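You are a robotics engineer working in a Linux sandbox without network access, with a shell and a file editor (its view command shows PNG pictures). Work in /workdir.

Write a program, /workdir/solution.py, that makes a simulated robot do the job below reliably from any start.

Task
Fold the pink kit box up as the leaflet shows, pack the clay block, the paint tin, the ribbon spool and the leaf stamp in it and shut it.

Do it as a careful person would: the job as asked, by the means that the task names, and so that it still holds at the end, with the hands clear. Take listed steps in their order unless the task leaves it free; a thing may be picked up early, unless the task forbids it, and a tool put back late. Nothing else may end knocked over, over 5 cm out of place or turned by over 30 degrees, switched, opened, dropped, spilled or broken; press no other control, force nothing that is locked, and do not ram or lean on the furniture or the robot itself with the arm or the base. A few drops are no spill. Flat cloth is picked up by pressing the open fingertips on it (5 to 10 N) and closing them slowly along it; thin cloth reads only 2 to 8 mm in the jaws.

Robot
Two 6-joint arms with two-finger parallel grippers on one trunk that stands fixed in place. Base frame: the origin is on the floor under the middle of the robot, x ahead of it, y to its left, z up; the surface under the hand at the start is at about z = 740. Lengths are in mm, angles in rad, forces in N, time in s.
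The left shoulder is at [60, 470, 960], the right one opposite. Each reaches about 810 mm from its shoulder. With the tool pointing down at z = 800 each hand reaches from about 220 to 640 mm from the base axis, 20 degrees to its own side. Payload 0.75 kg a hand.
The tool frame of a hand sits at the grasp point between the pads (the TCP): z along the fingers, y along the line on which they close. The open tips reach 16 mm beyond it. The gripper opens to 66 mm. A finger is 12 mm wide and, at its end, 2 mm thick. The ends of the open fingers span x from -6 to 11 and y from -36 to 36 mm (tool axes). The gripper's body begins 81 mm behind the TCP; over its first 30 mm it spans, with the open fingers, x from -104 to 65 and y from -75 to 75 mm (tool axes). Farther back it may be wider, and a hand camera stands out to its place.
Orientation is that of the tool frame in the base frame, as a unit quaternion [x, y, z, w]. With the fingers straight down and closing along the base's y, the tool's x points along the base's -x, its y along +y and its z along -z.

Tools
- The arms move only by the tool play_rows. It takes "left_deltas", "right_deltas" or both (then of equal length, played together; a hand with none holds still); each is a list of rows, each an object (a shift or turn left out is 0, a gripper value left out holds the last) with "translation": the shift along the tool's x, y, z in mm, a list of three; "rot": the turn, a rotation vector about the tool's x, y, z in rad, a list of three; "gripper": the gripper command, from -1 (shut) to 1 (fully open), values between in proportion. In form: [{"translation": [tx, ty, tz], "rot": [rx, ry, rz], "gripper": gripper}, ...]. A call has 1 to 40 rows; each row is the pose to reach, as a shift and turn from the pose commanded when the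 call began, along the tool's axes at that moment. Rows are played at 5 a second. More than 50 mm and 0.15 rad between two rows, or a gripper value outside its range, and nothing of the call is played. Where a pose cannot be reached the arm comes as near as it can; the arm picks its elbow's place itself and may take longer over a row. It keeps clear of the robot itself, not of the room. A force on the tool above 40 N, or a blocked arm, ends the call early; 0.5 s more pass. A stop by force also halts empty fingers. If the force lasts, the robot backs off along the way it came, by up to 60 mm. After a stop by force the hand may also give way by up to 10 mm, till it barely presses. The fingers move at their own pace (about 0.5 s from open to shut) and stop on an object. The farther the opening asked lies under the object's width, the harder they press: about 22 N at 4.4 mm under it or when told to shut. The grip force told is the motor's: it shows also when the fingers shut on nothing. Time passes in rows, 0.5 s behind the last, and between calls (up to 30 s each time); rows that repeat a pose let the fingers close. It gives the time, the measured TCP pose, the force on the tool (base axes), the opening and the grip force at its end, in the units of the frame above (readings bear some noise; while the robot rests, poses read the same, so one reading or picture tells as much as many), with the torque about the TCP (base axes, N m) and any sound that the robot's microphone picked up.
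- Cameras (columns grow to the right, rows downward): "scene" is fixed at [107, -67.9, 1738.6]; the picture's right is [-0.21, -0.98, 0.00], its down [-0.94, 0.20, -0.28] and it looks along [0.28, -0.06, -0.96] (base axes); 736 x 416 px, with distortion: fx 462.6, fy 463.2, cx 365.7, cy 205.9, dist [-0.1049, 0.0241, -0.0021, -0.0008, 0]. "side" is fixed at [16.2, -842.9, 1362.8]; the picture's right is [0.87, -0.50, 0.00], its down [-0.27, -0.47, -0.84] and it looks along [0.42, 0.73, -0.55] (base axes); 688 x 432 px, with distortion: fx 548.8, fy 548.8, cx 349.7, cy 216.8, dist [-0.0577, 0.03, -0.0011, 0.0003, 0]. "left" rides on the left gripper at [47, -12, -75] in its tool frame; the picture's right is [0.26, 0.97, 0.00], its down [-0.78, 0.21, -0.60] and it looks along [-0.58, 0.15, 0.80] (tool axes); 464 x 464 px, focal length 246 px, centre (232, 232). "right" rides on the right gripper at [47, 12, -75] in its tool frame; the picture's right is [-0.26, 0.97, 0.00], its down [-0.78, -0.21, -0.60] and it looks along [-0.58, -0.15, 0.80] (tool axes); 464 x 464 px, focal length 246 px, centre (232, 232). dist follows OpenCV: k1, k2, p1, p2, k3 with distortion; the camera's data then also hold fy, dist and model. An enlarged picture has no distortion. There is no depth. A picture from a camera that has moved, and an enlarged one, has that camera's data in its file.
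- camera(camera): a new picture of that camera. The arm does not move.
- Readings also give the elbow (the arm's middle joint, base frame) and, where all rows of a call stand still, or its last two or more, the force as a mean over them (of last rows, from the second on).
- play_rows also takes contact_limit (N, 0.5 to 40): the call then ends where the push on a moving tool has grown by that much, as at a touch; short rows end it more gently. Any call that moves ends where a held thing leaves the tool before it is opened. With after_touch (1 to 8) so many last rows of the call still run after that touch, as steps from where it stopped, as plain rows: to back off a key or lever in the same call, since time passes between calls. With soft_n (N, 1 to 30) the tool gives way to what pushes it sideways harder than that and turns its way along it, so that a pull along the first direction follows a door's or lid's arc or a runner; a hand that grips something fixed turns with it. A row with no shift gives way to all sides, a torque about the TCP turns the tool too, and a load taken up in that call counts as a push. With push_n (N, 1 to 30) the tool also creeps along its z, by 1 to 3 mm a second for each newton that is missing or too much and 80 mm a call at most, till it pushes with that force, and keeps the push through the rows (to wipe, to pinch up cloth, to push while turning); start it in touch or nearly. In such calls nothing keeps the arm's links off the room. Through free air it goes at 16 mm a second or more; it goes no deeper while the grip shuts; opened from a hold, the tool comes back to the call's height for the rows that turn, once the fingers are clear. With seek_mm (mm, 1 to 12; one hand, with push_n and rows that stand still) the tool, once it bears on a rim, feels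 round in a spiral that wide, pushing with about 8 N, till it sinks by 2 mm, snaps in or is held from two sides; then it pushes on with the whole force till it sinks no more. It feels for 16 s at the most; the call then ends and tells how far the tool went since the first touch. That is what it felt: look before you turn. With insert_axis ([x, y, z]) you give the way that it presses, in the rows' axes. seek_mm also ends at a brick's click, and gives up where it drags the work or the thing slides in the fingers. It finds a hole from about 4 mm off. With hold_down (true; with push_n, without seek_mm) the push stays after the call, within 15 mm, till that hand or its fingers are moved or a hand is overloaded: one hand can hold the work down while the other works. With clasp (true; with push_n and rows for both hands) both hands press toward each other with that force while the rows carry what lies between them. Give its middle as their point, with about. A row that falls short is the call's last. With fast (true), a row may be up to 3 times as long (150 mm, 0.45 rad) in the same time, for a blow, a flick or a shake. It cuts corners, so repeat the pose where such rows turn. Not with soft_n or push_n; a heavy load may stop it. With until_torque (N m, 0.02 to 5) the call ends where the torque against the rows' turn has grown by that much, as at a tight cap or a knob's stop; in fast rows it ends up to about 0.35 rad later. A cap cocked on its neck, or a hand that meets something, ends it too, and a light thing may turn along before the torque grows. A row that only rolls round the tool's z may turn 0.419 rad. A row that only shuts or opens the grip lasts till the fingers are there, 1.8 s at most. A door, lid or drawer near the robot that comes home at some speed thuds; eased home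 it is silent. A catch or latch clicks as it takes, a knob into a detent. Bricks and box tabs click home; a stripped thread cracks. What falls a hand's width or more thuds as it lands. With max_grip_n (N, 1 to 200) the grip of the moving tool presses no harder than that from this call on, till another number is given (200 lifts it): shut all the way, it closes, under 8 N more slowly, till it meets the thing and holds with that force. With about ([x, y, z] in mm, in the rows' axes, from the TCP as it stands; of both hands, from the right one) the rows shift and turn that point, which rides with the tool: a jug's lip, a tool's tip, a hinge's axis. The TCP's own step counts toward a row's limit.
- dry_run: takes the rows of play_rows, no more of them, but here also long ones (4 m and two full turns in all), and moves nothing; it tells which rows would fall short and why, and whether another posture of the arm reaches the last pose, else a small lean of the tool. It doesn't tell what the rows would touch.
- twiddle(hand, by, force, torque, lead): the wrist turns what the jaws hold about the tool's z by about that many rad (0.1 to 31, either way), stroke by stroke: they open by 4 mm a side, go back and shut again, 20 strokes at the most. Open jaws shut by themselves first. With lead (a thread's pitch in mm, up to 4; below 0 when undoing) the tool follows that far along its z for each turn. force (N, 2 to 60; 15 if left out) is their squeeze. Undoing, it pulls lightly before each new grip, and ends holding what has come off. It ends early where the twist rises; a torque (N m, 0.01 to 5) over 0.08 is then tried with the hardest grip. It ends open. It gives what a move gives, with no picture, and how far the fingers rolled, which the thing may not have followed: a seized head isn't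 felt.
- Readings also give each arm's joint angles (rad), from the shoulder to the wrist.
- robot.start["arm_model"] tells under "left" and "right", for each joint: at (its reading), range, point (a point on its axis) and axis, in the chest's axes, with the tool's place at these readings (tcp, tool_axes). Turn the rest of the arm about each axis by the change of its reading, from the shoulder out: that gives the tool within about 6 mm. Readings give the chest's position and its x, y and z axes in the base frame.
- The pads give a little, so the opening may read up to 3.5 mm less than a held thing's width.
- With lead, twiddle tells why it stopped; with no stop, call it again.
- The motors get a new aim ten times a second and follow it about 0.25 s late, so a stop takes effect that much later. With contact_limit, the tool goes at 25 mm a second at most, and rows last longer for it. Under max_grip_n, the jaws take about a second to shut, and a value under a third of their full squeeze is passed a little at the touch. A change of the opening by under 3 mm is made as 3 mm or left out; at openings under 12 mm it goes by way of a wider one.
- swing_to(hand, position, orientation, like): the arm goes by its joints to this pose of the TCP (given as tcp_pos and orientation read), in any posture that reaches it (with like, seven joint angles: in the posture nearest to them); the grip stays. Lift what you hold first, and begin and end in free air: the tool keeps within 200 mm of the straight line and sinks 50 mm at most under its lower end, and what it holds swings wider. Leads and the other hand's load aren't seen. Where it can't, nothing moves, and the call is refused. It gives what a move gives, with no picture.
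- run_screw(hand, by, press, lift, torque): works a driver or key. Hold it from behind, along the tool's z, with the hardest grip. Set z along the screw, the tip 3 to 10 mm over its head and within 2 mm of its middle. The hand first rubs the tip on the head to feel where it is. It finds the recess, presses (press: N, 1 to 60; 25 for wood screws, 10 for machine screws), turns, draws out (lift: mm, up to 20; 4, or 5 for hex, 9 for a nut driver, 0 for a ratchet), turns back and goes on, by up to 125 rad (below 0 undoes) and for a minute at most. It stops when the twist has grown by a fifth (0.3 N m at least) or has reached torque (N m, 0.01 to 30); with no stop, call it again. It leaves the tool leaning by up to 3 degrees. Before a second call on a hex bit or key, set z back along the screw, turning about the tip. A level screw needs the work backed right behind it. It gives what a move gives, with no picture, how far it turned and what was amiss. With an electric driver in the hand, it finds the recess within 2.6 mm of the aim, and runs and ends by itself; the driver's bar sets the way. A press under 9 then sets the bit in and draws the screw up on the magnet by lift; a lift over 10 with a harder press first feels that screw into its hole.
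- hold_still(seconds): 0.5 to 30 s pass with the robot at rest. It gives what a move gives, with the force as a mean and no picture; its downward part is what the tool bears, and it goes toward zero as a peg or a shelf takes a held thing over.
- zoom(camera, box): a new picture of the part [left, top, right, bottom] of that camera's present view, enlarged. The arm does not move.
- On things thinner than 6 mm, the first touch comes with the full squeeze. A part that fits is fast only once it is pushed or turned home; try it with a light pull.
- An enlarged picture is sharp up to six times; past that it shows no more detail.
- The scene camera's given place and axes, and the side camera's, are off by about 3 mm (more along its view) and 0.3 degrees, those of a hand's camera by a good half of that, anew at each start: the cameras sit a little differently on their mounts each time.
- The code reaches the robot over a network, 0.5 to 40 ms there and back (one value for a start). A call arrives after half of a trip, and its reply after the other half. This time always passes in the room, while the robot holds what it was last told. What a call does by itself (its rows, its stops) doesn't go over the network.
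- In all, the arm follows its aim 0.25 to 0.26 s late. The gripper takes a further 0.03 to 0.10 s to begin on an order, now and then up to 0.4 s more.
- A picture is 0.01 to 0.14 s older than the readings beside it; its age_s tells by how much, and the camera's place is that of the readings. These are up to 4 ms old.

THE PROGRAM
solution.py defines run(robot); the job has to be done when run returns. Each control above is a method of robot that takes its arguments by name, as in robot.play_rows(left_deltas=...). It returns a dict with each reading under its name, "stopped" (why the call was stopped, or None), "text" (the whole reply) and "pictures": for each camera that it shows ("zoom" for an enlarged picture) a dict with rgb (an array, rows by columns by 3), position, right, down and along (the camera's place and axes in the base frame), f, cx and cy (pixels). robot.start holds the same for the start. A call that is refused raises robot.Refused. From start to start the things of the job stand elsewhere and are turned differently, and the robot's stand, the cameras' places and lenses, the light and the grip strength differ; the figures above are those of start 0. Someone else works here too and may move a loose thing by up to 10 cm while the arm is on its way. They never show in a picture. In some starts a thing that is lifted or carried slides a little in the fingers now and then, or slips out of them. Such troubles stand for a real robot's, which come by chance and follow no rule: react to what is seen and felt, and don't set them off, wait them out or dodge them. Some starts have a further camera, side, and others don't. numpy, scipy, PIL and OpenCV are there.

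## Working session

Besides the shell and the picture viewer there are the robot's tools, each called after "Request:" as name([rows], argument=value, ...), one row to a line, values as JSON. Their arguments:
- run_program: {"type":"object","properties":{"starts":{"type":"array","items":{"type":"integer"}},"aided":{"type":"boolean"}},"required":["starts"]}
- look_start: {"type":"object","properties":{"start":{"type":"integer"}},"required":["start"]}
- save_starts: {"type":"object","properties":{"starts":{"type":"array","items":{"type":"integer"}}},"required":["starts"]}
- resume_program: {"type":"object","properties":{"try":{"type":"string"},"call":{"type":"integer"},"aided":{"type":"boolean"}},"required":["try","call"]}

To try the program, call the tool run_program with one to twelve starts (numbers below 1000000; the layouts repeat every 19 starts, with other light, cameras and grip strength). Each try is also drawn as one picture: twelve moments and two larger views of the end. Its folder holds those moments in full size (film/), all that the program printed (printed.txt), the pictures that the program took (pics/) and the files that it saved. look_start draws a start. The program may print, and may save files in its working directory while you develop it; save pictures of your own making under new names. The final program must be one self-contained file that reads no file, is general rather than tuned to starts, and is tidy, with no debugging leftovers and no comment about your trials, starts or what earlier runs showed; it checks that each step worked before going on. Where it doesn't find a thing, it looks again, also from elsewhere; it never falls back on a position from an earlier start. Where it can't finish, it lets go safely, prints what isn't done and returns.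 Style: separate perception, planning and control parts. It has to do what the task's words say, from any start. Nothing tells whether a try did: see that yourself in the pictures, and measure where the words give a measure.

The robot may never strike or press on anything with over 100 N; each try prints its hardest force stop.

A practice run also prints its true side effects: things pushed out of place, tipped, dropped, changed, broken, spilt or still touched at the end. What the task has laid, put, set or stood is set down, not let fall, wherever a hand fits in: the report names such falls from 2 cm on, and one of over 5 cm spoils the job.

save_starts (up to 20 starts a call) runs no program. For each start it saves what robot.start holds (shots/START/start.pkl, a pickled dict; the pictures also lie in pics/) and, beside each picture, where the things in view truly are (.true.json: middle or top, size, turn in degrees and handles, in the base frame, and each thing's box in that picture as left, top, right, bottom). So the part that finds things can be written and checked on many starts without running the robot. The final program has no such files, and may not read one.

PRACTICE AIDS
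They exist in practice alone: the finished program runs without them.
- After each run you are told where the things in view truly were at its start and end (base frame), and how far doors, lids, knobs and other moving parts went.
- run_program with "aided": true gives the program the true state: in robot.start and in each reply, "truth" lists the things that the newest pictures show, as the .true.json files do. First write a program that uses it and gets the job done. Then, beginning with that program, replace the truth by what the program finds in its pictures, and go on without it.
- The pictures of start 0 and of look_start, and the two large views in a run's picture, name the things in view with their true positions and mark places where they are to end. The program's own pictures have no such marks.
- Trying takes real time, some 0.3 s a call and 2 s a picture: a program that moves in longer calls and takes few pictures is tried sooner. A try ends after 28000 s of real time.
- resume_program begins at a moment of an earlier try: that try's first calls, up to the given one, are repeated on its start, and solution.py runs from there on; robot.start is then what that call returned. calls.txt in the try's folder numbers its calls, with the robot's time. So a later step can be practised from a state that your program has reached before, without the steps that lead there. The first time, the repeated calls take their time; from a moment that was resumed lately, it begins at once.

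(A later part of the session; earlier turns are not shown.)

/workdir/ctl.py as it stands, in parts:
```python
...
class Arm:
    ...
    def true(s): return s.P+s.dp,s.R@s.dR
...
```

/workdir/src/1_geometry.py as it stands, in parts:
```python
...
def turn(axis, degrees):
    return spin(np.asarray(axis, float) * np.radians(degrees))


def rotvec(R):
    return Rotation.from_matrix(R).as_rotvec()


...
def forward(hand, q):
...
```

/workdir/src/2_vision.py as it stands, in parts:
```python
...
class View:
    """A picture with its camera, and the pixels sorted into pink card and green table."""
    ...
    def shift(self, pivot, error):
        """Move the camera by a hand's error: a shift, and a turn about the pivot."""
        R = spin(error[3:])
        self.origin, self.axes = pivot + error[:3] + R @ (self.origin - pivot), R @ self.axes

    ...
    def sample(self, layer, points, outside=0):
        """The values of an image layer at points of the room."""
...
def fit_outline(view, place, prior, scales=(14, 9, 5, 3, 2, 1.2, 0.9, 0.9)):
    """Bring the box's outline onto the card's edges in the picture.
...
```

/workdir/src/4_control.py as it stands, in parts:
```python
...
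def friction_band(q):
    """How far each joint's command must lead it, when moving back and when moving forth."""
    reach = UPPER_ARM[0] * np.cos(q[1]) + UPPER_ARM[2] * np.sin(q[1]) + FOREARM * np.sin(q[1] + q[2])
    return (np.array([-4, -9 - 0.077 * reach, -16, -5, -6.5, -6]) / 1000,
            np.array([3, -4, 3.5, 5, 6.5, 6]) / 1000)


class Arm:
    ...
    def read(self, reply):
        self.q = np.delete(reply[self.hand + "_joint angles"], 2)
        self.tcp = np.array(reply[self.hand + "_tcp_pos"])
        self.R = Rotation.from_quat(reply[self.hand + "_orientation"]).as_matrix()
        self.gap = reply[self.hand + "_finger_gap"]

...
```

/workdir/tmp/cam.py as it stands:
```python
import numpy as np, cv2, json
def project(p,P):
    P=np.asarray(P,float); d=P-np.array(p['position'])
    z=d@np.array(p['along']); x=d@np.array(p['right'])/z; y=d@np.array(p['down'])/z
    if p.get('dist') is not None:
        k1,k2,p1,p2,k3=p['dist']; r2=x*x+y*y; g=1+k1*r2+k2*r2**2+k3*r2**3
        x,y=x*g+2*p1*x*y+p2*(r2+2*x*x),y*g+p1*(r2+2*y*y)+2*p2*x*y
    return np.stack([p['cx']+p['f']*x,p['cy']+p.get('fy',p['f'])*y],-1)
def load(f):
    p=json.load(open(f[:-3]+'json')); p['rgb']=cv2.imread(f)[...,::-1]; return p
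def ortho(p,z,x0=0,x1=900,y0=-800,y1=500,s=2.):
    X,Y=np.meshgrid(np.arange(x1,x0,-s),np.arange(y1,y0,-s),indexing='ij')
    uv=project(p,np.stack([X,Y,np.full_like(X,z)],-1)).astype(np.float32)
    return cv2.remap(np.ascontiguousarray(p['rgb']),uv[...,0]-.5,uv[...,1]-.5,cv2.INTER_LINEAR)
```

```bash
cd /workdir && cat > tmp/he1.py <<'E'
import glob,pickle,copy,sys
exec(''.join(open(f).read() for f in sorted(glob.glob('/workdir/src/[1-4]*.py'))))
np.set_printoptions(precision=2,suppress=True,linewidth=200)
out=[]
for run in ('020_start7','020_start9'):
    data,t=pickle.load(open(f'runs/{run}/data.pkl','rb')); box=Box(*t['centre'][:2],t['yaw']-90); print(t)
    for d in data:
        v=View(d['pic'])
        def place(x):
            w=copy.copy(v); w.shift(d['tcp'],x); return box,w
        f=fit_outline(v,place,np.diag([9,9,9,.08,.08,.08])**2)
        p=forward(d['h'],d['q'])
        sd=np.sqrt(np.diag(np.linalg.inv(f.information+np.diag([1/30**2]*3+[1/.3**2]*3))))
        print(run[-1],d['h'][0],d['q'],f.values[:3],np.degrees(f.values[3:]),f.matched,'sd',sd[:3],np.degrees(sd[3:]),'fk',d['tcp']-p.tcp,np.degrees(rotvec(d['R']@p.R.T)))
        out.append(dict(run=run,h=d['h'],q=d['q'],tcp=d['tcp'],R=d['R'],e=f.values,I=f.information,lead=d['lead'],share=f.share,aim=d['aim']))
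pickle.dump(out,open('tmp/he.pkl','wb'))
E
python3 tmp/he1.py | cut -c1-220 | sed -n '1,12p;30,58p'
```

```text
{'name': 'pink kit box', 'centre': [286.0, -116.0, 741.0], 'size': [173.0, 183.0, 3.0], 'yaw': 118.0, 'tilt': 0, 'foot_top_z': [740.0, 743.0]}
7 l [ 0.73  0.38  2.    0.83  0.54 -2.27] [ 1.96 -0.87  2.02] [-0.47 -0.86  4.13] 707 sd [0.75 1.   1.51] [0.2  0.28 0.21] fk [-0.4   0.29 -0.13] [ 0.04  0.01 -0.04]
7 l [ 0.93  0.62  1.39 -0.13  0.93 -1.44] [-4.96 -8.81  1.85] [-3.06 -0.38  2.33] 659 sd [0.63 0.34 1.28] [0.26 0.3  0.14] fk [ 0.27 -0.28  0.7 ] [-0.17 -0.05  0.12]
7 l [ 0.94  0.67  1.32  0.04  0.94 -1.37] [-3.49 -8.23  2.38] [-2.77 -0.38  2.72] 1067 sd [0.44 0.27 0.5 ] [0.15 0.22 0.08] fk [-0.26 -0.29  0.54] [-0.14 -0.1  -0.04]
7 l [ 0.9   0.66  1.38  0.18  1.03 -1.31] [-2.38 -7.96  1.76] [-2.26 -0.75  3.17] 891 sd [0.41 0.19 0.71] [0.16 0.24 0.1 ] fk [-0.55 -0.38  0.76] [-0.07  0.05 -0.06]
7 l [ 0.73  0.85  1.04  0.13  1.38 -1.19] [-2.18 -7.41 -1.28] [-2.09 -1.39  2.87] 591 sd [0.83 0.73 1.46] [0.22 0.23 0.23] fk [0.29 0.24 0.22] [-0.04  0.04  0.06]
7 l [ 0.89  0.68  1.36  0.04  0.74 -1.2 ] [-2.45 -6.86  3.84] [-2.95 -0.46  2.59] 984 sd [0.38 0.17 0.48] [0.13 0.21 0.1 ] fk [-0.44 -0.14  0.19] [-0.05  0.03  0.03]
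7 l [ 1.17  0.75  1.2  -0.54  1.1  -0.81] [-8.16 -9.75 -1.27] [-3.38  0.63  1.24] 1104 sd [0.45 0.57 0.65] [0.22 0.21 0.11] fk [ 0.28 -0.16  0.08] [-0.08  0.04 -0.03]
7 l [ 0.59  1.04  0.66  0.33  1.51 -0.78] [-0.07 -4.86 -0.61] [-1.8  -1.03  2.97] 479 sd [1.6  0.65 2.06] [0.36 0.64 0.36] fk [-0.05  0.57 -0.32] [0.03 0.07 0.02]
7 l [ 0.88  1.08  0.6   0.3   1.45 -0.73] [-1.81 -7.38 -1.71] [-2.55 -0.67  3.02] 510 sd [0.72 1.44 2.98] [0.99 0.46 0.36] fk [0.38 0.28 0.37] [ 0.02 -0.04  0.06]
7 l [ 0.95  1.06  0.64  0.18  1.8  -0.42] [-4.5  -8.15 -2.94] [-1.87 -1.07  3.06] 795 sd [0.39 0.61 1.4 ] [0.32 0.23 0.13] fk [0.32 0.02 0.39] [-0.11 -0.03  0.03]
7 l [ 1.09  0.78  1.22 -0.43  1.22  0.17] [-6.54 -7.98 -1.08] [-3.35  0.2   1.71] 794 sd [0.58 0.33 0.94] [0.19 0.43 0.14] fk [-0.06  0.32  0.2 ] [-0.02  0.04  0.09]
{'name': 'pink kit box', 'centre': [322.0, -91.0, 741.0], 'size': [173.0, 183.0, 3.0], 'yaw': 139.0, 'tilt': 0, 'foot_top_z': [740.0, 743.0]}
9 l [ 0.68  0.6   1.42  0.08  0.8  -2.74] [-3.5  -1.44  3.48] [ 3.01 -2.8  -6.89] 734 sd [0.79 0.69 1.04] [0.33 0.31 0.15] fk [-0.17  0.32  0.24] [-0.01 -0.06  0.17]
9 l [ 0.73  0.38  2.    0.84  0.55 -2.29] [-4.09 -0.95  0.73] [ 1.42 -3.98 -7.1 ] 844 sd [0.37 0.28 0.63] [0.12 0.18 0.12] fk [0.05 0.19 0.25] [-0.1   0.04  0.15]
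9 l [ 0.93  0.63  1.38 -0.13  0.94 -1.44] [-0.47 -2.29  3.92] [ 2.64 -2.1  -7.  ] 793 sd [0.66 0.55 0.62] [0.19 0.28 0.1 ] fk [-0.16  0.43 -0.04] [-0.11  0.1   0.11]
9 l [ 0.94  0.67  1.31  0.04  0.94 -1.37] [-0.15 -1.87  3.6 ] [ 2.13 -2.63 -6.88] 868 sd [0.54 0.35 0.31] [0.13 0.2  0.07] fk [-0.32 -0.24  0.43] [-0.04  0.04  0.01]
9 l [ 0.9   0.66  1.38  0.18  1.04 -1.31] [ 0.68 -1.34  3.51] [ 1.16 -2.26 -7.11] 900 sd [0.35 0.23 0.43] [0.11 0.17 0.07] fk [-0.12 -0.47  0.74] [-0.11  0.06  0.02]
9 l [ 0.72  0.85  1.03  0.13  1.38 -1.2 ] [ 0.79 -0.8   2.47] [ 0.84 -1.19 -6.75] 511 sd [1.62 0.39 1.81] [0.38 0.53 0.19] fk [-0.2  -0.12  0.09] [-0.04  0.07  0.04]
9 l [ 1.17  0.75  1.2  -0.54  1.11 -0.82] [ 1.02 -5.46  7.22] [ 4.16 -1.05 -6.1 ] 906 sd [0.66 0.9  0.81] [0.26 0.33 0.08] fk [ 0.14 -0.39  0.78] [-0.14 -0.08  0.14]
9 l [ 0.94  1.07  0.63  0.19  1.81 -0.42] [ 2.73 -1.45  1.82] [-0.37 -0.19 -5.96] 1225 sd [0.35 0.41 0.49] [0.12 0.19 0.07] fk [ 0.02 -0.51  0.48] [-0.05 -0.04  0.03]
9 l [ 1.09  0.78  1.22 -0.43  1.21  0.17] [ 2.2  -3.89  5.94] [ 3.18 -0.2  -6.65] 914 sd [0.32 0.5  1.02] [0.19 0.32 0.13] fk [-0.28 -0.56  0.69] [-0.11 -0.02 -0.04]
9 l [0.79 0.75 1.19 0.4  1.4  0.61] [0.64 1.77 0.68] [-0.54 -2.17 -6.51] 849 sd [1.05 0.87 1.15] [0.38 0.51 0.14] fk [0.13 0.2  0.11] [ 0.01 -0.   -0.01]
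9 l [0.87 0.95 0.78 0.34 1.44 0.9 ] [1.41 0.36 0.64] [ 0.4  -2.56 -6.18] 800 sd [1.   1.22 0.32] [0.37 0.34 0.19] fk [ 0.3  -0.14  0.03] [-0.    0.01  0.08]
9 l [0.97 1.01 0.73 0.38 1.16 1.78] [-0.18  0.6   0.99] [ 0.65 -4.09 -6.07] 677 sd [1.15 0.91 0.5 ] [0.28 0.28 0.16] fk [-0.24  0.    0.53] [0.   0.02 0.05]
9 l [ 1.26  0.79  1.12 -0.53  1.19  2.65] [-0.79 -2.81  6.56] [ 3.7  -1.55 -6.24] 603 sd [1.9  2.16 1.39] [0.37 0.63 0.48] fk [ 0.21  0.51 -0.29] [-0.01  0.03  0.09]
9 l [0.67 0.91 0.99 0.37 0.91 2.94] [-3.73 -0.75  0.83] [ 2.5  -3.9  -6.47] 721 sd [0.33 0.53 0.67] [0.23 0.2  0.12] fk [0.29 0.81 0.46] [0.03 0.01 0.09]
9 r [ 1.19  1.11  0.48 -0.45  1.28 -2.88] [-0.05 -9.76 -3.19] [-0.41  4.14  2.53] 643 sd [1.09 0.55 1.07] [0.23 0.47 0.1 ] fk [-0.62 -0.41 -0.01] [-0.07  0.1  -0.05]
9 r [ 0.86  0.99  0.8  -0.19  1.06 -2.47] [ 0.29 -5.4   6.21] [2.07 2.26 1.85] 556 sd [0.37 0.76 1.74] [0.51 0.25 0.32] fk [ 0.12 -0.55  0.48] [-0.08  0.01 -0.13]
9 r [ 0.75  0.54  1.6  -0.09  0.75 -2.32] [-0.48 -6.03  6.08] [2.39 1.58 0.25] 781 sd [0.99 0.78 1.62] [0.31 0.27 0.17] fk [-0.02  0.09  0.07] [ 0.05 -0.01  0.  ]
9 r [ 0.68  0.51  1.68  0.16  0.71 -2.27] [ 1.69 -5.36  8.12] [ 2.81  0.82 -0.12] 805 sd [1.09 1.26 1.94] [0.35 0.29 0.12] fk [0.41 0.2  0.65] [-0.01 -0.01  0.08]
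9 r [ 0.99  1.04  0.57 -0.14  1.43 -1.92] [-2.47 -3.66  5.74] [2.1  2.79 2.55] 607 sd [1.45 1.35 0.87] [0.57 0.51 0.21] fk [0.13 0.08 0.61] [ 0.11 -0.02 -0.11]
9 r [ 0.63  0.72  1.17  0.07  1.29 -1.47] [-0.77  0.17  7.18] [4.3  1.81 1.31] 849 sd [1.34 1.62 2.64] [0.39 0.4  0.16] fk [-0.15 -0.1  -0.64] [0.03 0.07 0.04]
9 r [ 0.66  0.82  1.06  0.1   1.38 -1.42] [-0.53  0.73  8.46] [4.38 2.09 1.32] 717 sd [1.36 1.64 2.52] [0.45 0.42 0.19] fk [-0.36  0.59  0.34] [ 0.11  0.1  -0.12]
9 r [ 1.02  0.46  1.7  -0.49  0.59 -1.38] [  0.21 -10.41   2.69] [0.93 2.02 0.  ] 674 sd [2.5  0.89 0.86] [0.31 0.6  0.38] fk [-0.41 -0.88 -0.24] [0.   0.12 0.02]
9 r [ 0.7   0.53  1.62  0.24  1.19 -0.1 ] [1.38 1.94 9.32] [4.31 1.67 0.15] 1006 sd [0.31 0.76 0.47] [0.22 0.1  0.08] fk [0.03 0.22 0.4 ] [ 0.02 -0.02 -0.01]
9 r [0.75 0.46 1.63 0.08 1.29 0.21] [-1.96 -1.12  5.36] [4.88 1.97 0.95] 834 sd [2.48 1.58 1.85] [0.47 1.01 0.18] fk [ 0.29 -0.03  0.54] [ 0.16 -0.13 -0.12]
9 r [ 1.06  0.33  1.92 -0.38  0.74  0.21] [-0.76 -6.65  2.44] [1.03 2.54 0.1 ] 535 sd [2.4  4.03 3.  ] [0.92 0.34 0.75] fk [0.06 0.08 0.46] [ 0.13  0.02 -0.11]
9 r [0.72 0.91 1.01 0.49 1.39 0.44] [ 4.65  0.54 12.74] [4.86 1.02 0.39] 700 sd [1.51 1.26 0.89] [0.55 0.39 0.34] fk [0.37 0.06 0.65] [-0.04 -0.14 -0.05]
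9 r [ 0.97  0.31  1.99 -0.18  0.71  0.55] [ 0.26 -5.66  5.3 ] [ 1.85  2.41 -0.07] 715 sd [0.92 1.3  1.46] [0.25 0.53 0.28] fk [-0.12 -0.22  0.29] [-0.03 -0.08 -0.05]
9 r [ 1.13  1.04  0.66 -0.1   1.69  1.27] [-0.93 -2.77  2.88] [2.51 4.67 2.27] 855 sd [0.34 0.77 0.8 ] [0.22 0.17 0.08] fk [-0.26  0.15 -0.46] [-0.07 -0.08  0.02]
```

```bash
cd /workdir && cat > tmp/he2.py <<'E'
import glob,pickle,copy,sys
exec(''.join(open(f).read() for f in sorted(glob.glob('/workdir/src/[1-4]*.py'))))
np.set_printoptions(precision=1,suppress=True,linewidth=220)
D=pickle.load(open('tmp/he.pkl','rb'))
def skew(v): return np.array([[0,-v[2],v[1]],[v[2],0,-v[0]],[-v[1],v[0],0]])
def cols(d,kinds):
    h,q=d['h'],d['q']; p=forward(h,q); J=p.jacobian; C=[]; S=[]
    def add(c,s): C.append(c); S.extend([s]*c.shape[1] if np.isscalar(s) else s)
    Z=np.zeros((3,3)); I=np.eye(3)
    add(np.array([[1,0,0,0,0,0],[0,1,0,0,0,0],np.r_[np.cross(UP,p.tcp-[300,-100,740]),0,0,1]]).T,[.4,.4,.006])
    cam=p.R@[47,0,-75]
    if 'cam' in kinds:
        add(np.vstack([p.R,Z]),2); add(np.vstack([skew(cam)@p.R,p.R]),.004)
    if 'off' in kinds: add(J,.04)
    if 'rot' in kinds: add(J*np.array([0,0,0,1,1,1])[:,None],.05)
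    if 'rotw' in kinds: add((J*np.array([0,0,0,1,1,1])[:,None])[:,3:],.05)
    if 'sag' in kinds:
        g=-J[2]/500; add(J[:,1:5]*g[1:5],.02)
    if 'gain' in kinds: add(J*(q-[.9,.7,1.2,0,1.2,0]),.02)
    if 'gainr' in kinds: add(J*(q-[.9,.7,1.2,0,1.2,0])*np.array([0,0,0,1,1,1])[:,None],.02)
    if 'sin' in kinds: add(J*np.sin(q),.02); add(J*np.cos(q),.02)
    if 'base' in kinds: add(np.vstack([I,Z]),4); add(np.vstack([-skew(p.tcp-SHOULDER[h]),I]),.01)
    if 'const' in kinds: add(np.vstack([I,Z]),5); add(np.vstack([Z,I]),.05)
    if 'tool' in kinds: add(np.vstack([p.R,Z]),4); add(np.vstack([Z,p.R]),.04)
    if 'lash' in kinds:
        lo,hi=friction_band(q); add(J*np.clip((d['lead']-(lo+hi)/2)/((hi-lo)/2),-1,1),.005)
    return np.hstack(C),np.array(S)
for kinds in [k.split() for k in sys.argv[1:]]:
    res=[]
    for run in ('020_start7','020_start9'):
      for h in HANDS:
        ds=[d for d in D if d['run']==run and d['h']==h]
        As=[cols(d,kinds)[0] for d in ds]; S=cols(ds[0],kinds)[1]
        Ws=[np.linalg.inv(np.linalg.inv(d['I']+1e-9*np.eye(6))+np.diag([.3]*3+[.001]*3)**2) for d in ds]
        def fit(ix):
            H=np.diag(1/S**2)+sum(As[i].T@Ws[i]@As[i] for i in ix); return np.linalg.solve(H,sum(As[i].T@Ws[i]@ds[i]['e'] for i in ix))
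        x=fit(range(len(ds))); r=[d['e']-A@x for d,A in zip(ds,As)]
        chi=np.mean([a@W@a for a,W in zip(r,Ws)])/6
        loo=np.array([ds[i]['e']-As[i]@fit([j for j in range(len(ds)) if j!=i]) for i in range(len(ds))])
        print(' '.join(kinds),run[-1],h[0],'chi %.1f'%chi,'loo',np.sqrt((loo[:,:3]**2).mean(0)),np.degrees(np.sqrt((loo[:,3:]**2).mean(0))),'x',np.degrees(x[9:]) if len(sys.argv)<4 else '')
E
python3 tmp/he2.py "cam off" "cam off sag" "cam off rotw" "cam off rot" "cam off rot sag" "cam off const" "cam off base" "cam off gain" "cam off sin" "cam off tool" "cam off lash" "cam off rot sag gain lash"
```

```text
cam off 7 l chi 0.7 loo [0.8 0.6 0.8] [0.2 0.3 0.2] x 
cam off 7 r chi 3.9 loo [1.2 2.  2.6] [0.5 0.4 0.2] x 
cam off 9 l chi 1.0 loo [0.6 0.9 0.7] [0.3 0.2 0.1] x 
cam off 9 r chi 3.0 loo [1.1 1.3 1.5] [0.3 0.4 0.2] x 
cam off sag 7 l chi 0.5 loo [0.9 0.6 0.5] [0.2 0.2 0.2] x 
cam off sag 7 r chi 3.6 loo [1.2 2.1 2.6] [0.4 0.4 0.2] x 
cam off sag 9 l chi 0.9 loo [0.6 1.  0.7] [0.3 0.2 0.1] x 
cam off sag 9 r chi 2.4 loo [1.  1.2 1.6] [0.3 0.4 0.2] x 
cam off rotw 7 l chi 0.7 loo [0.8 0.5 0.8] [0.2 0.3 0.2] x 
cam off rotw 7 r chi 3.8 loo [1.1 2.1 2.6] [0.5 0.3 0.2] x 
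cam off rotw 9 l chi 0.7 loo [0.6 0.7 0.7] [0.2 0.2 0.1] x 
cam off rotw 9 r chi 2.6 loo [1.  1.2 1.8] [0.4 0.4 0.2] x 
cam off rot 7 l chi 0.7 loo [0.8 0.5 0.8] [0.2 0.3 0.2] x 
cam off rot 7 r chi 3.8 loo [1.1 2.1 2.6] [0.5 0.3 0.2] x 
cam off rot 9 l chi 0.6 loo [0.6 0.6 0.7] [0.2 0.2 0.1] x 
cam off rot 9 r chi 2.4 loo [1.  1.2 1.8] [0.4 0.4 0.2] x 
cam off rot sag 7 l chi 0.5 loo [0.9 0.6 0.6] [0.2 0.2 0.2] x 
cam off rot sag 7 r chi 3.6 loo [1.4 2.2 2.7] [0.4 0.3 0.2] x 
cam off rot sag 9 l chi 0.6 loo [0.6 0.5 0.7] [0.1 0.2 0.1] x 
cam off rot sag 9 r chi 1.9 loo [1.2 1.1 1.6] [0.3 0.4 0.2] x 
cam off const 7 l chi 0.3 loo [0.5 0.3 0.7] [0.2 0.3 0.2] x 
cam off const 7 r chi 3.2 loo [1.1 2.  2.5] [0.5 0.3 0.2] x 
cam off const 9 l chi 0.5 loo [0.5 0.4 0.6] [0.1 0.1 0.1] x 
cam off const 9 r chi 2.0 loo [0.7 1.1 1.4] [0.3 0.3 0.2] x 
cam off base 7 l chi 0.3 loo [0.5 0.4 0.8] [0.2 0.3 0.2] x 
cam off base 7 r chi 3.2 loo [1.  2.1 2.5] [0.5 0.3 0.2] x 
cam off base 9 l chi 0.6 loo [0.4 0.4 0.7] [0.1 0.1 0.1] x 
cam off base 9 r chi 1.9 loo [0.7 1.2 1.2] [0.3 0.3 0.2] x 
cam off gain 7 l chi 0.4 loo [0.8 0.7 0.6] [0.3 0.3 0.2] x 
cam off gain 7 r chi 3.4 loo [1.1 2.2 2.4] [0.5 0.4 0.3] x 
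cam off gain 9 l chi 0.8 loo [0.6 0.9 0.7] [0.3 0.2 0.1] x 
cam off gain 9 r chi 2.2 loo [1.  1.3 1.3] [0.3 0.4 0.2] x 
cam off sin 7 l chi 0.4 loo [0.8 0.8 0.6] [0.3 0.3 0.2] x 
cam off sin 7 r chi 2.4 loo [1.4 2.2 2.9] [0.6 0.5 0.3] x 
cam off sin 9 l chi 0.7 loo [0.6 0.9 0.8] [0.3 0.2 0.1] x 
cam off sin 9 r chi 1.8 loo [0.9 1.4 1.5] [0.3 0.4 0.2] x 
cam off tool 7 l chi 0.7 loo [0.8 0.6 0.8] [0.2 0.3 0.2] x 
cam off tool 7 r chi 4.0 loo [1.2 2.  2.5] [0.5 0.4 0.2] x 
cam off tool 9 l chi 1.0 loo [0.6 0.9 0.6] [0.3 0.2 0.1] x 
cam off tool 9 r chi 3.0 loo [1.1 1.3 1.5] [0.3 0.4 0.2] x 
cam off lash 7 l chi 0.7 loo [0.8 0.6 0.8] [0.2 0.3 0.2] x 
cam off lash 7 r chi 3.8 loo [1.4 2.  2.6] [0.5 0.3 0.2] x 
cam off lash 9 l chi 0.9 loo [0.6 0.9 0.7] [0.3 0.2 0.1] x 
cam off lash 9 r chi 2.6 loo [1.  1.3 2.3] [0.3 0.4 0.2] x 
cam off rot sag gain lash 7 l chi 0.3 loo [0.6 0.6 0.7] [0.2 0.3 0.2] x 
cam off rot sag gain lash 7 r chi 2.5 loo [1.1 2.5 2.8] [0.5 0.4 0.3] x 
cam off rot sag gain lash 9 l chi 0.3 loo [0.5 0.5 0.6] [0.1 0.2 0.1] x 
cam off rot sag gain lash 9 r chi 1.5 loo [1.  1.4 2.2] [0.3 0.4 0.2] x 
```

```bash
cd /workdir && cat >> tmp/he2.py <<'E'
        if len(sys.argv)==2:
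            for d,a,W in zip(ds,r,Ws): print('  ',d['q'],a[:3],np.degrees(a[3:]),'%.1f'%(a@W@a/6),round(d['share'],2),'trk',np.degrees(d['q']-d['aim']))
E
python3 tmp/he2.py "cam off const" | grep -A14 ' r chi'; grep -n "stop\|force" runs/020_start7/calls.txt | head
```

```text
cam off const 7 r chi 3.2 loo [1.1 2.  2.5] [0.5 0.3 0.2] x [  1.6  -0.   -0.2  -5.3   1.1  -0.6 215.9 246.8 -83.3   0.    0.3  -0.3]
   [ 1.2  1.1  0.5 -0.4  1.3 -2.9] [-0.1  1.1  5.2] [1.  0.  0.1] 4.7 1.0 trk [ 0.2  0.9 -1.7 -0.1  0.7 -0.2]
   [ 1.   0.7  1.3 -0.6  0.8 -2.6] [0.8 2.3 2.7] [ 0.4 -0.2  0. ] 17.8 0.99 trk [-0.2  0.  -0.4  0.2 -0.  -0.1]
   [ 0.9  1.   0.8 -0.2  1.1 -2.5] [-0.8 -2.3 -0.8] [ 0.5 -0.   0.1] 4.3 0.96 trk [-0.2  0.9 -0.9 -0.1  0.4 -0.2]
   [ 0.7  0.5  1.6 -0.1  0.8 -2.3] [-0.7 -0.6 -0. ] [-0.2 -0.   0.1] 2.6 0.91 trk [-0.2 -0.4  0.5 -0.2 -0.1  0. ]
   [ 0.7  0.5  1.7  0.2  0.7 -2.3] [-0.2 -0.5  0.7] [-0.3 -0.1  0. ] 1.4 0.92 trk [-0.1  0.1 -0.1  0.1 -0.  -0.4]
   [ 0.8  0.7  1.3 -0.1  1.6 -1.6] [-1.4  0.9  0.2] [-0.  -0.1 -0.2] 2.8 0.99 trk [-0.   0.1  0.1 -0.2 -0.2 -0. ]
   [ 0.6  0.7  1.2  0.1  1.3 -1.5] [-0.1  0.5  0.4] [-0.  -0.1  0.1] 0.4 0.97 trk [ 0.   0.2  0.   0.2 -0.1 -0.4]
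   [ 0.7  0.8  1.1  0.1  1.4 -1.4] [-0.   0.4  0.5] [ 0.  -0.1 -0. ] 0.6 0.98 trk [ 0.2  0.3 -0.   0.1 -0.1 -0. ]
   [ 0.7  0.5  1.6  0.2  1.2 -0.1] [0.1 0.6 1. ] [-0.2 -0.2 -0.3] 2.0 0.99 trk [ 0.2 -0.1  0.2  0.1 -0.1 -0.1]
   [0.7 0.5 1.6 0.1 1.3 0.2] [-0.6  0.8  1.9] [-0.3 -0.  -0.2] 0.6 0.99 trk [ 0.1 -0.2  0.3  0.  -0.3 -0.2]
   [ 1.1  0.3  1.9 -0.4  0.7  0.2] [-1.3 -0.3 -1.2] [-0.1 -0.2 -0.1] 2.2 0.99 trk [ 0.2  0.2 -0.5  0.1  0.4  0.2]
   [ 1.   0.3  2.  -0.2  0.7  0.5] [-0.6 -0.7 -0. ] [-0.1 -0.1 -0. ] 0.6 0.99 trk [-0.3 -0.3  0.3  0.1 -0.1 -0.4]
   [ 1.1  1.   0.7 -0.1  1.7  1.3] [-1.7 -2.2  0.3] [0.3 0.1 0.6] 3.8 0.9 trk [ 0.  -0.1  0.9  0.3 -0.6 -0.1]
   [1.  1.  0.8 0.2 1.6 2.8] [ 0.1 -3.7  5.4] [1.2 0.8 0.2] 1.2 0.84 trk [ 0.1 -0.1  0.2 -0.  -0.  -0.1]
--
cam off const 9 r chi 2.0 loo [0.7 1.1 1.4] [0.3 0.3 0.2] x [  -1.2   -0.1    0.3    4.6   -0.6   -4.4   99.9 -371.7  359.1    0.2   -0.1   -0.5]
   [ 1.2  1.1  0.5 -0.4  1.3 -2.9] [ 0.  -1.8 -3.1] [-0.5  0.5  0. ] 12.1 0.98 trk [ 0.1 -0.7 -1.8  0.   1.1 -0.1]
   [ 0.9  1.   0.8 -0.2  1.1 -2.5] [0.8 0.9 2.3] [-0.  -0.3  0.1] 3.5 1.0 trk [-0.2  0.1  0.4 -0.1 -0.5  0.3]
   [ 0.8  0.5  1.6 -0.1  0.8 -2.3] [-0.3  0.2  0.5] [ 0.  -0.1 -0.1] 0.4 0.87 trk [ 0.1 -0.4  0.4 -0.3 -0.   0.7]
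   [ 0.7  0.5  1.7  0.2  0.7 -2.3] [-0.3 -0.3  0.1] [-0.  -0.  -0.1] 0.3 0.96 trk [-0.1  0.1  0.2 -0.  -0.2 -0.1]
   [ 1.   1.   0.6 -0.1  1.4 -1.9] [-0.1  0.3  1.6] [-0.2 -0.7 -0.2] 3.3 0.78 trk [ 0.1 -2.7  0.2 -0.2 -0.  -0.1]
   [ 0.6  0.7  1.2  0.1  1.3 -1.5] [-0.4  0.5 -0.4] [ 0.  -0.  -0.1] 0.7 1.0 trk [ 0.  -0.1 -0.1 -0.1  0.1 -0. ]
   [ 0.7  0.8  1.1  0.1  1.4 -1.4] [-0.   0.7  0.5] [-0.2 -0.  -0.1] 0.6 0.93 trk [ 0.1  0.2 -0.1 -0.1 -0.1 -0. ]
   [ 1.   0.5  1.7 -0.5  0.6 -1.4] [-0.2 -0.7 -0. ] [ 0.3 -0.1 -0. ] 0.3 0.88 trk [ 0.3  0.  -0.  -0.5  0.2  0.7]
   [ 0.7  0.5  1.6  0.2  1.2 -0.1] [-0.7  0.5  0.5] [-0.2 -0.   0.1] 0.9 0.99 trk [-0.2 -0.   0.2  0.1 -0.3 -0.3]
   [0.7 0.5 1.6 0.1 1.3 0.2] [-1.6 -2.1 -1.4] [ 0.5 -0.7  0.5] 2.8 0.97 trk [ 0.3 -0.3  0.2  0.1  0.1 -0. ]
   [ 1.1  0.3  1.9 -0.4  0.7  0.2] [ 0.3 -0.  -1.2] [ 0.1 -0.2  0.1] 0.2 0.99 trk [ 0.  -0.2 -0.   0.   0.1 -0.1]
   [0.7 0.9 1.  0.5 1.4 0.4] [-0.9  0.6  0. ] [-0.4 -0.1 -0.2] 0.8 0.7 trk [-0.2  0.5 -0.6 -0.1  0.5 -0.1]
   [ 1.   0.3  2.  -0.2  0.7  0.6] [-0.1 -0.6 -0.1] [0.2 0.1 0.1] 0.3 0.92 trk [ 0.2  0.1 -0.2  0.1  0.2  0.4]
   [ 1.1  1.   0.7 -0.1  1.7  1.3] [-0.1  0.8 -1.6] [ 0.  -0.3  0. ] 2.0 0.86 trk [ 0.   0.4 -0.4  0.1 -0.1  0. ]
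```

```bash
cd /workdir && cat > tmp/lay.py <<'E'
import json,glob,numpy as np
for i in range(19):
    T={}
    for f in glob.glob(f'shots/{i}/pics/*.true.json'):
        for t in json.load(open(f))['things']: T[t['name']]=t
    s=f'{i:2d} '
    for n in ('pink kit box','clay block','paint tin','ribbon spool','leaf stamp','leaflet'):
        t=T.get(n)
        if not t: s+=n[:4]+' -- | '; continue
        c=t.get('centre') or t.get('top'); s+='%s %3d %3d %4d | '%(n.split()[-1][:4],(c[0]+c[1])/2**.5,(c[0]-c[1])/2**.5,t.get('yaw',0))
    print(s,len(glob.glob(f'shots/{i}/pics/*.png')))
print(T.keys()); print(T['leaflet'],T['clay block'],T['paint tin'],T['ribbon spool'],T['leaf stamp'])
E
python3 tmp/lay.py; cat tmp/o4.py
```

```text
 0 box 107 326  125 | bloc 369 235  -58 | tin 411 328 -125 | spoo 272 511 -138 | stam 359 475 -108 | leaf 149 681 -126 |  4
 1 box 142 277  149 | bloc 393 224  -75 | tin 362 359 -108 | spoo 208 502 -155 | stam 327 506  -83 | leaf -- |  4
 2 box 123 272  140 | bloc 398 289  -51 | tin 350 400 -168 | spoo 119 482 -105 | stam 337 509 -129 | leaf -21 685 -143 |  4
 3 box  98 295  154 | bloc 357 251  -44 | tin 430 314 -170 | spoo 284 468 -141 | stam 381 401 -136 | leaf -- |  4
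 4 box  92 307  130 | bloc 439 290  -56 | tin 336 350 -144 | spoo 276 470 -140 | stam 379 504 -121 | leaf   5 654 -134 |  4
 5 box 138 329  140 | bloc 424 269  -37 | tin 428 353 -134 | spoo 234 506 -118 | stam 347 496 -106 | leaf  10 680 -128 |  4
 6 box 147 278  125 | bloc 384 212  -45 | tin 403 313 -158 | spoo 144 470 -169 | stam 365 512 -129 | leaf  15 677 -142 |  4
 7 box 120 284  118 | bloc 343 216  -16 | tin 356 370 -152 | spoo 303 499 -172 | stam 399 482 -100 | leaf 149 666 -131 |  4
 8 box 110 325  115 | bloc 389 279  -78 | tin 386 452 -110 | spoo 288 602 -129 | stam 371 557 -100 | leaf -26 652 -139 |  4
 9 box 163 292  139 | bloc 390 253  -38 | tin 419 396 -161 | spoo 231 547 -117 | stam 364 499 -103 | leaf -60 622 -144 |  4
10 box  88 359  124 | bloc 379 231  -62 | tin 406 350  -97 | spoo 235 509 -135 | stam 307 535 -142 | leaf -55 611 -132 |  4
11 box  70 401  155 | bloc 417 296  -42 | tin 301 299 -160 | spoo 235 509 -135 | stam 314 474  -96 | leaf 169 675 -130 |  4
12 box 125 296  138 | bloc 381 258  -83 | tin 443 379 -165 | spoo 243 533 -110 | stam 326 526  -82 | leaf -- |  4
13 box 132 323  116 | bloc 366 267  -51 | tin 396 366 -157 | spoo 234 587 -159 | stam 378 467 -144 | leaf -56 650 -147 |  4
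14 box 144 329  154 | bloc 358 238  -31 | tin 410 398 -131 | spoo 289 541 -137 | stam 367 490 -132 | leaf -- |  4
15 box  84 336  130 | bloc 382 258  -30 | tin 340 395 -118 | spoo 267 501 -140 | stam 343 507  -89 | leaf  93 670 -134 |  4
16 box  74 362  131 | bloc 401 287  -64 | tin 315 241 -143 | spoo 350 535 -157 | stam 376 413 -139 | leaf  70 661 -139 |  4
17 box 123 337  142 | bloc 352 242  -35 | tin 415 377 -145 | spoo 299 528 -117 | stam 348 457 -128 | leaf -43 605 -134 |  4
18 box 124 291  127 | bloc 380 205  -49 | tin 425 335 -100 | spoo 235 560 -136 | stam 354 478  -91 | leaf -57 622 -150 |  4
dict_keys(['pink kit box', 'clay block', 'pink kit box inside', 'paint tin', 'ribbon spool', 'leaf stamp', 'leaflet', 'pink kit box right front ear', 'pink kit box right side', 'pink kit box front wall', 'pink kit box wall top', 'pink kit box inner wall', 'pink kit box left back ear', 'pink kit box left lid wing', 'pink kit box left side', 'pink kit box left front ear'])
{'name': 'leaflet', 'centre': [400.0, -481.0, 873.0], 'size': [420.0, 193.0, 265.0], 'yaw': -150.0, 'tilt': 0, 'foot_top_z': [740.0, 1005.0]} {'name': 'clay block', 'centre': [414.0, 124.0, 749.0], 'size': [75.0, 50.0, 18.0], 'yaw': -49.0, 'tilt': 0, 'foot_top_z': [740.0, 758.0], 'box': [218, 181, 269, 224]} {'name': 'paint tin', 'centre': [538.0, 64.0, 749.0], 'size': [46.0, 46.0, 19.0], 'yaw': -100.0, 'tilt': 0, 'foot_top_z': [740.0, 759.0], 'box': [183, 239, 208, 263]} {'name': 'ribbon spool', 'centre': [563.0, -230.0, 749.0], 'size': [52.0, 52.0, 18.0], 'yaw': -136.0, 'tilt': 0, 'foot_top_z': [740.0, 758.0]} {'name': 'leaf stamp', 'centre': [589.0, -88.0, 749.0], 'size': [50.0, 34.0, 19.0], 'yaw': -91.0, 'tilt': 0, 'foot_top_z': [740.0, 759.0], 'box': [111, 247, 129, 266]}
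import sys,pickle,json; sys.path.insert(0,'/workdir/tmp')
from cam import *
ims=[]
for i in eval(sys.argv[1]):
    d=pickle.load(open(f'shots/{i}/start.pkl','rb')); p=d['pictures']['scene']
    s=3.2; im=ortho(p,740,-50,1050,-750,500,s).copy()
    for x in range(0,1001,200): cv2.line(im,(0,int((1050-x)/s)),(im.shape[1],int((1050-x)/s)),(255,255,255),1); cv2.putText(im,str(x),(0,int((1050-x)/s)-2),0,.35,(255,255,0))
    for y in range(-600,401,200): cv2.line(im,(int((500-y)/s),0),(int((500-y)/s),im.shape[0]),(255,255,255),1); cv2.putText(im,str(y),(int((500-y)/s),10),0,.35,(255,255,0))
    cv2.putText(im,f'#{i}',(5,40),0,.6,(0,255,255),2)
    ims.append(im)
W=np.vstack([np.hstack(ims[k:k+4]) for k in range(0,len(ims),4)]); cv2.imwrite('tmp/a.png',W[...,::-1])
```

```bash
cd /workdir && cat > tmp/tab.py <<'E'
import glob,pickle,copy,sys
exec(''.join(open(f).read() for f in sorted(glob.glob('/workdir/src/[1-4]*.py'))))
ims=[]
S,T=np.meshgrid(np.arange(760,-260,-3.),np.arange(60,860,3.),indexing='ij')
P=np.stack([(S+T)/2**.5,(S-T)/2**.5,0*S+740],-1)
for i in range(19):
    d=pickle.load(open(f'shots/{i}/start.pkl','rb')); v=View(d['pictures']['scene'])
    g=v.sample(v.green,P); im=v.sample(v.rgb,P).copy()
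    e=[T[0,np.argmax(g[r])] for r in range(len(S)) if g[r].sum()>30 and 330<S[r,0]<600]
    w=[S[np.argmax(g[:,c]),0] for c in range(S.shape[1]) if g[:,c].sum()>30 and 150<T[0,c]<600]
    print(i,np.percentile(e,[5,25,50]),np.percentile(w,[50,75,95]),d['chest position'])
    for s in (0,200,400,600): im[int((760-s)/3)]=255
    for t in (200,400,600): im[:,int((t-60)/3)]=255
    cv2.putText(im,f'#{i}',(5,20),0,.6,(0,255,255),2); ims.append(im)
ims=ims[:10]
cv2.imwrite('tmp/a.png',np.vstack([np.hstack(ims[k:k+5]) for k in (0,5)])[...,::-1])
E
python3 tmp/tab.py
```

```text
0 [ 83.4 144.  147. ] [631. 634. 634.] [-0.0, -0.0, 960.0]
1 [138. 141. 141.] [634. 634. 637.] [-0.1, 0.1, 959.9]
2 [ 73.05 135.   138.  ] [628. 628. 628.] [0.0, -0.1, 960.1]
3 [ 66. 129. 141.] [625. 625. 628.] [-0.2, -0.1, 959.9]
4 [144.  144.  208.5] [643. 643. 646.] [-0.0, -0.1, 959.9]
5 [135. 138. 138.] [631. 631. 634.] [-0.1, 0.0, 960.0]
6 [ 60. 138. 138.] [628. 628. 631.] [-0.2, 0.1, 960.0]
7 [135. 138. 138.] [634. 634. 634.] [0.1, -0.0, 960.0]
8 [195. 195. 198.] [632.5 637.  637. ] [-0.1, -0.1, 959.8]
9 [147. 150. 150.] [631. 631. 631.] [-0.1, 0.1, 959.9]
10 [144. 147. 147.] [622. 625. 625.] [0.1, 0.0, 960.1]
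11 [147. 147. 147.] [634. 634. 634.] [-0.2, -0.1, 960.0]
12 [ 95.7 135.  138. ] [760. 760. 760.] [-0.1, 0.1, 960.0]
13 [122.4 189.  192. ] [628. 628. 631.] [-0.0, 0.1, 960.2]
14 [138. 138. 141.] [631. 631. 631.] [-0.2, 0.1, 959.9]
15 [147. 147. 147.] [634. 634. 634.] [-0.1, 0.0, 960.1]
16 [138. 141. 141.] [637. 640. 640.] [0.0, -0.0, 960.0]
17 [144. 144. 351.] [631. 634. 634.] [0.1, -0.1, 960.1]
18 [135. 138. 138.] [646. 646. 649.] [-0.0, -0.0, 960.0]
```

View /workdir/tmp/a.png

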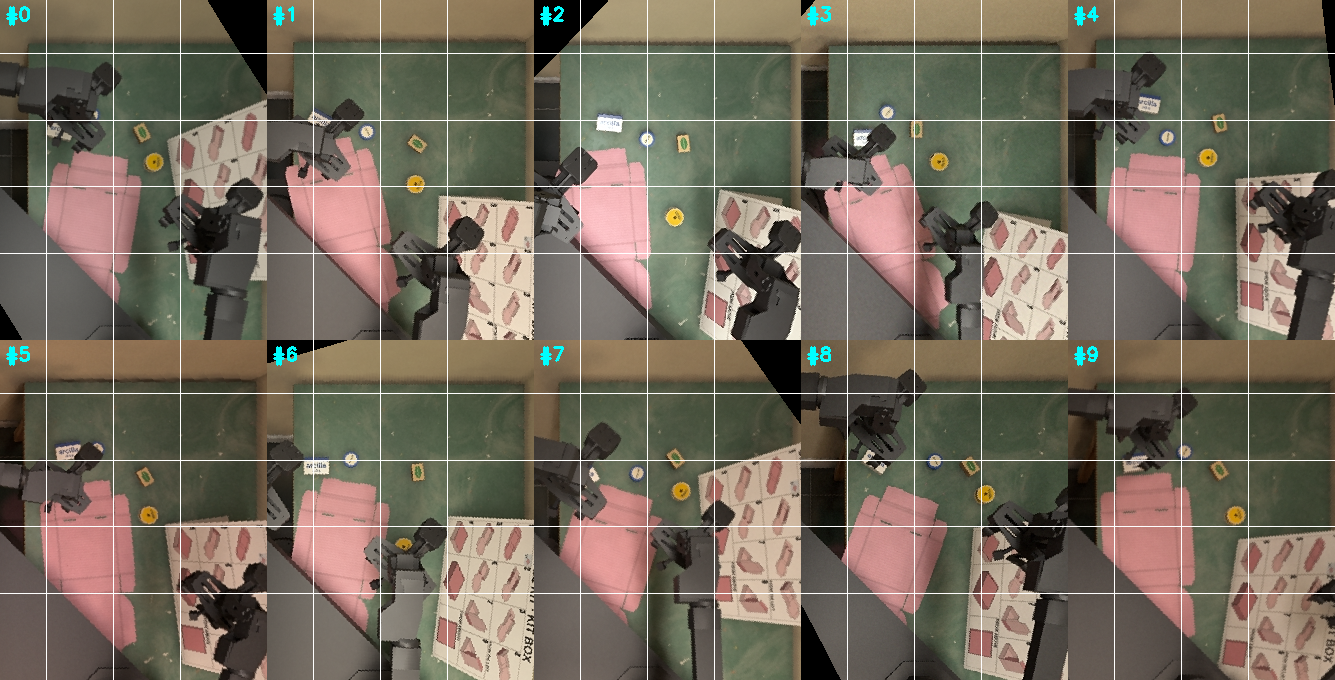

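```bash
cd /workdir && cat > tmp/it.py <<'E'
import glob,pickle,copy,sys,json
exec(''.join(open(f).read() for f in sorted(glob.glob('/workdir/src/[1-4]*.py'))))
rows={n:[] for n in ('clay block','paint tin','ribbon spool','leaf stamp')}
for i in range(19):
  for cam in ('left','right'):
    f=f'shots/{i}/pics/000_{cam}'
    for t in json.load(open(f+'.true.json'))['things']:
        if t['name'] in rows and 'box' in t:
            l,tp,r,b=t['box']; im=cv2.imread(f+'.png')
            if min(l,tp)<5 or max(r,b)>459: continue
            c=((l+r)//2,(tp+b)//2); h=max(r-l,b-tp)*.8
            rows[t['name']].append(cv2.resize(cv2.getRectSubPix(im,(int(2*h),int(2*h)),c),(120,120),interpolation=cv2.INTER_CUBIC))
cv2.imwrite('tmp/a.png',np.vstack([np.hstack((r+[np.zeros((120,120,3),np.uint8)]*12)[:12]) for r in rows.values()]))
E
python3 tmp/it.py
```

```text
(no output)
```

View /workdir/tmp/a.png

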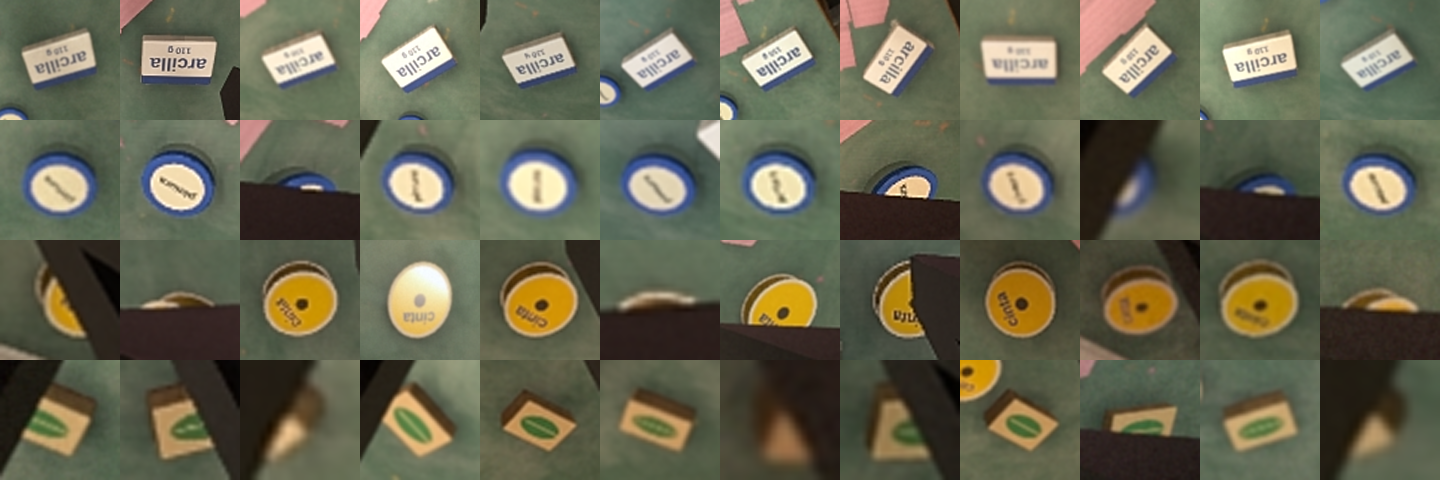

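```bash
cd /workdir && cat > tmp/it2.py <<'E'
import glob,pickle,copy,sys,json
exec(''.join(open(f).read() for f in sorted(glob.glob('/workdir/src/[1-4]*.py'))))
np.set_printoptions(precision=2,suppress=True,linewidth=200)
names=('clay block','paint tin','ribbon spool','leaf stamp'); crops={n:[] for n in names}
g=np.arange(-50,51.)
for i in range(19):
    d=pickle.load(open(f'shots/{i}/start.pkl','rb')); v=View(d['pictures']['scene'])
    tab=np.median(v.smooth[v.green],0); pk=np.median(v.smooth[v.pink],0)
    print(i,tab,pk/tab)
    for t in json.load(open(f'shots/{i}/pics/000_scene.true.json'))['things']:
        if t['name'] in names:
            R=turn(UP,t['yaw']); P=np.array(t['centre'])+[0,0,9.5]+g[None,:,None]*R[:,0]-g[:,None,None]*R[:,1]
            c=v.sample(v.smooth,P)/tab
            m=~v.sample(v.green|v.pink,P)&(c.max(2)>.9); m=ndimage.binary_fill_holes(m); lab,n=ndimage.label(m)
            if not lab[50,50]: continue
            cy,cx=ndimage.center_of_mass(lab==lab[50,50]); 
            if abs(cy-50)>9 or abs(cx-50)>9: continue
            crops[t['name']].append(ndimage.shift(c,(50-cy,50-cx,0),order=1,mode='nearest'))
rows=[]
for n in names:
    M=np.median(crops[n],0); print(n,len(crops[n])); print(M[50,50::4][:11].T); print(M[22:80:4,50].T)
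    rows.append(np.hstack(([M]+crops[n]+[M*0]*15)[:15]))
cv2.imwrite('tmp/a.png',np.clip(np.vstack(rows)*[70,85,65],0,255).astype(np.uint8)[...,::-1])
E
python3 tmp/it2.py
```

```text
0 [76.72 87.9  70.54] [2.45 1.56 1.93]
1 [87.47 96.67 75.83] [2.41 1.53 1.9 ]
2 [100.63 114.29  93.89] [2.39 1.57 1.93]
3 [85.25 97.35 77.99] [2.28 1.44 1.78]
4 [82.63 91.2  73.08] [2.46 1.58 1.97]
5 [78.49 79.72 62.83] [2.42 1.54 1.92]
6 [88.19 98.14 76.31] [2.41 1.54 1.9 ]
7 [87.15 92.94 72.96] [2.3  1.46 1.79]
8 [79.05 87.14 68.43] [2.37 1.51 1.88]
9 [78.18 81.59 62.63] [2.37 1.49 1.85]
10 [83.47 91.69 68.93] [2.27 1.43 1.78]
11 [91.72 97.59 77.45] [2.21 1.41 1.72]
12 [ 84.49 100.83  86.11] [1.77 1.11 1.3 ]
13 [82.26 92.67 73.07] [2.42 1.53 1.9 ]
14 [72.53 76.06 59.44] [2.07 1.32 1.59]
15 [85.32 88.9  67.05] [2.22 1.4  1.72]
16 [88.59 98.75 78.71] [1.87 1.14 1.37]
17 [89.79 92.41 69.3 ] [2.29 1.44 1.79]
18 [105.89 116.42  93.58] [2.29 1.52 1.88]
clay block 10
[[2.01 1.8  1.71 1.77 1.84 1.91 1.68 2.08 2.46 1.99 1.24]
 [1.75 1.6  1.53 1.61 1.68 1.7  1.48 1.8  2.14 1.75 1.16]
 [2.12 1.99 1.93 2.01 2.09 2.11 1.87 2.17 2.44 1.97 1.22]]
[[0.8  0.75 0.81 1.4  2.24 2.4  2.05 2.01 2.11 2.33 2.22 2.17 2.45 2.06 1.22]
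 [0.83 0.78 0.83 1.26 1.95 2.08 1.78 1.75 1.79 2.   1.9  1.9  2.11 1.79 1.12]
 [1.03 1.14 1.3  1.71 2.35 2.42 2.13 2.12 2.14 2.34 2.22 2.23 2.43 2.   1.19]]
paint tin 13
[[2.11 2.1  2.15 2.22 1.84 1.11 0.88 0.96 1.06 1.13 1.12]
 [1.74 1.76 1.78 1.91 1.64 1.1  0.91 0.97 1.05 1.09 1.12]
 [1.79 1.78 1.83 2.04 2.02 1.56 1.24 1.11 1.11 1.14 1.15]]
[[1.08 1.02 1.27 2.06 2.42 2.45 2.23 2.11 2.44 2.55 2.44 1.93 1.07 0.89 1.04]
 [1.08 1.04 1.23 1.78 2.04 2.06 1.85 1.74 2.   2.11 2.11 1.7  1.08 0.92 1.05]
 [1.25 1.39 1.76 2.04 2.23 2.15 1.87 1.79 2.05 2.16 2.25 2.11 1.56 1.22 1.17]]
ribbon spool 16
[[1.48 1.93 2.36 2.44 2.43 2.38 2.06 1.39 1.04 1.03 1.07]
 [0.95 1.34 1.63 1.69 1.68 1.72 1.57 1.16 0.98 1.   1.04]
 [0.16 0.26 0.28 0.22 0.33 0.83 1.19 1.06 0.97 1.01 1.06]]
[[1.63 2.24 2.29 2.09 1.91 1.96 1.71 1.48 1.98 2.36 2.43 2.42 2.33 1.92 1.28]
 [1.34 1.67 1.62 1.47 1.36 1.36 1.16 0.95 1.33 1.62 1.66 1.66 1.67 1.45 1.06]
 [1.09 0.99 0.65 0.52 0.53 0.58 0.33 0.16 0.24 0.26 0.31 0.56 0.9  1.07 1.  ]]
leaf stamp 18
[[1.04 1.04 1.09 1.18 1.49 1.94 1.63 1.01 0.94 0.96 1.  ]
 [1.24 1.23 1.24 1.23 1.31 1.52 1.25 0.9  0.9  0.95 0.99]
 [0.94 0.92 0.95 0.9  1.   1.3  1.08 0.88 0.91 0.96 1.01]]
[[1.   0.99 1.24 1.74 1.73 1.14 0.99 1.04 1.04 1.48 1.96 1.48 0.99 0.9  0.91]
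 [0.96 0.94 1.05 1.41 1.47 1.19 1.19 1.24 1.17 1.35 1.52 1.11 0.78 0.82 0.88]
 [0.99 0.95 0.98 1.23 1.24 0.86 0.86 0.94 0.83 1.07 1.31 0.93 0.7  0.82 0.91]]
```

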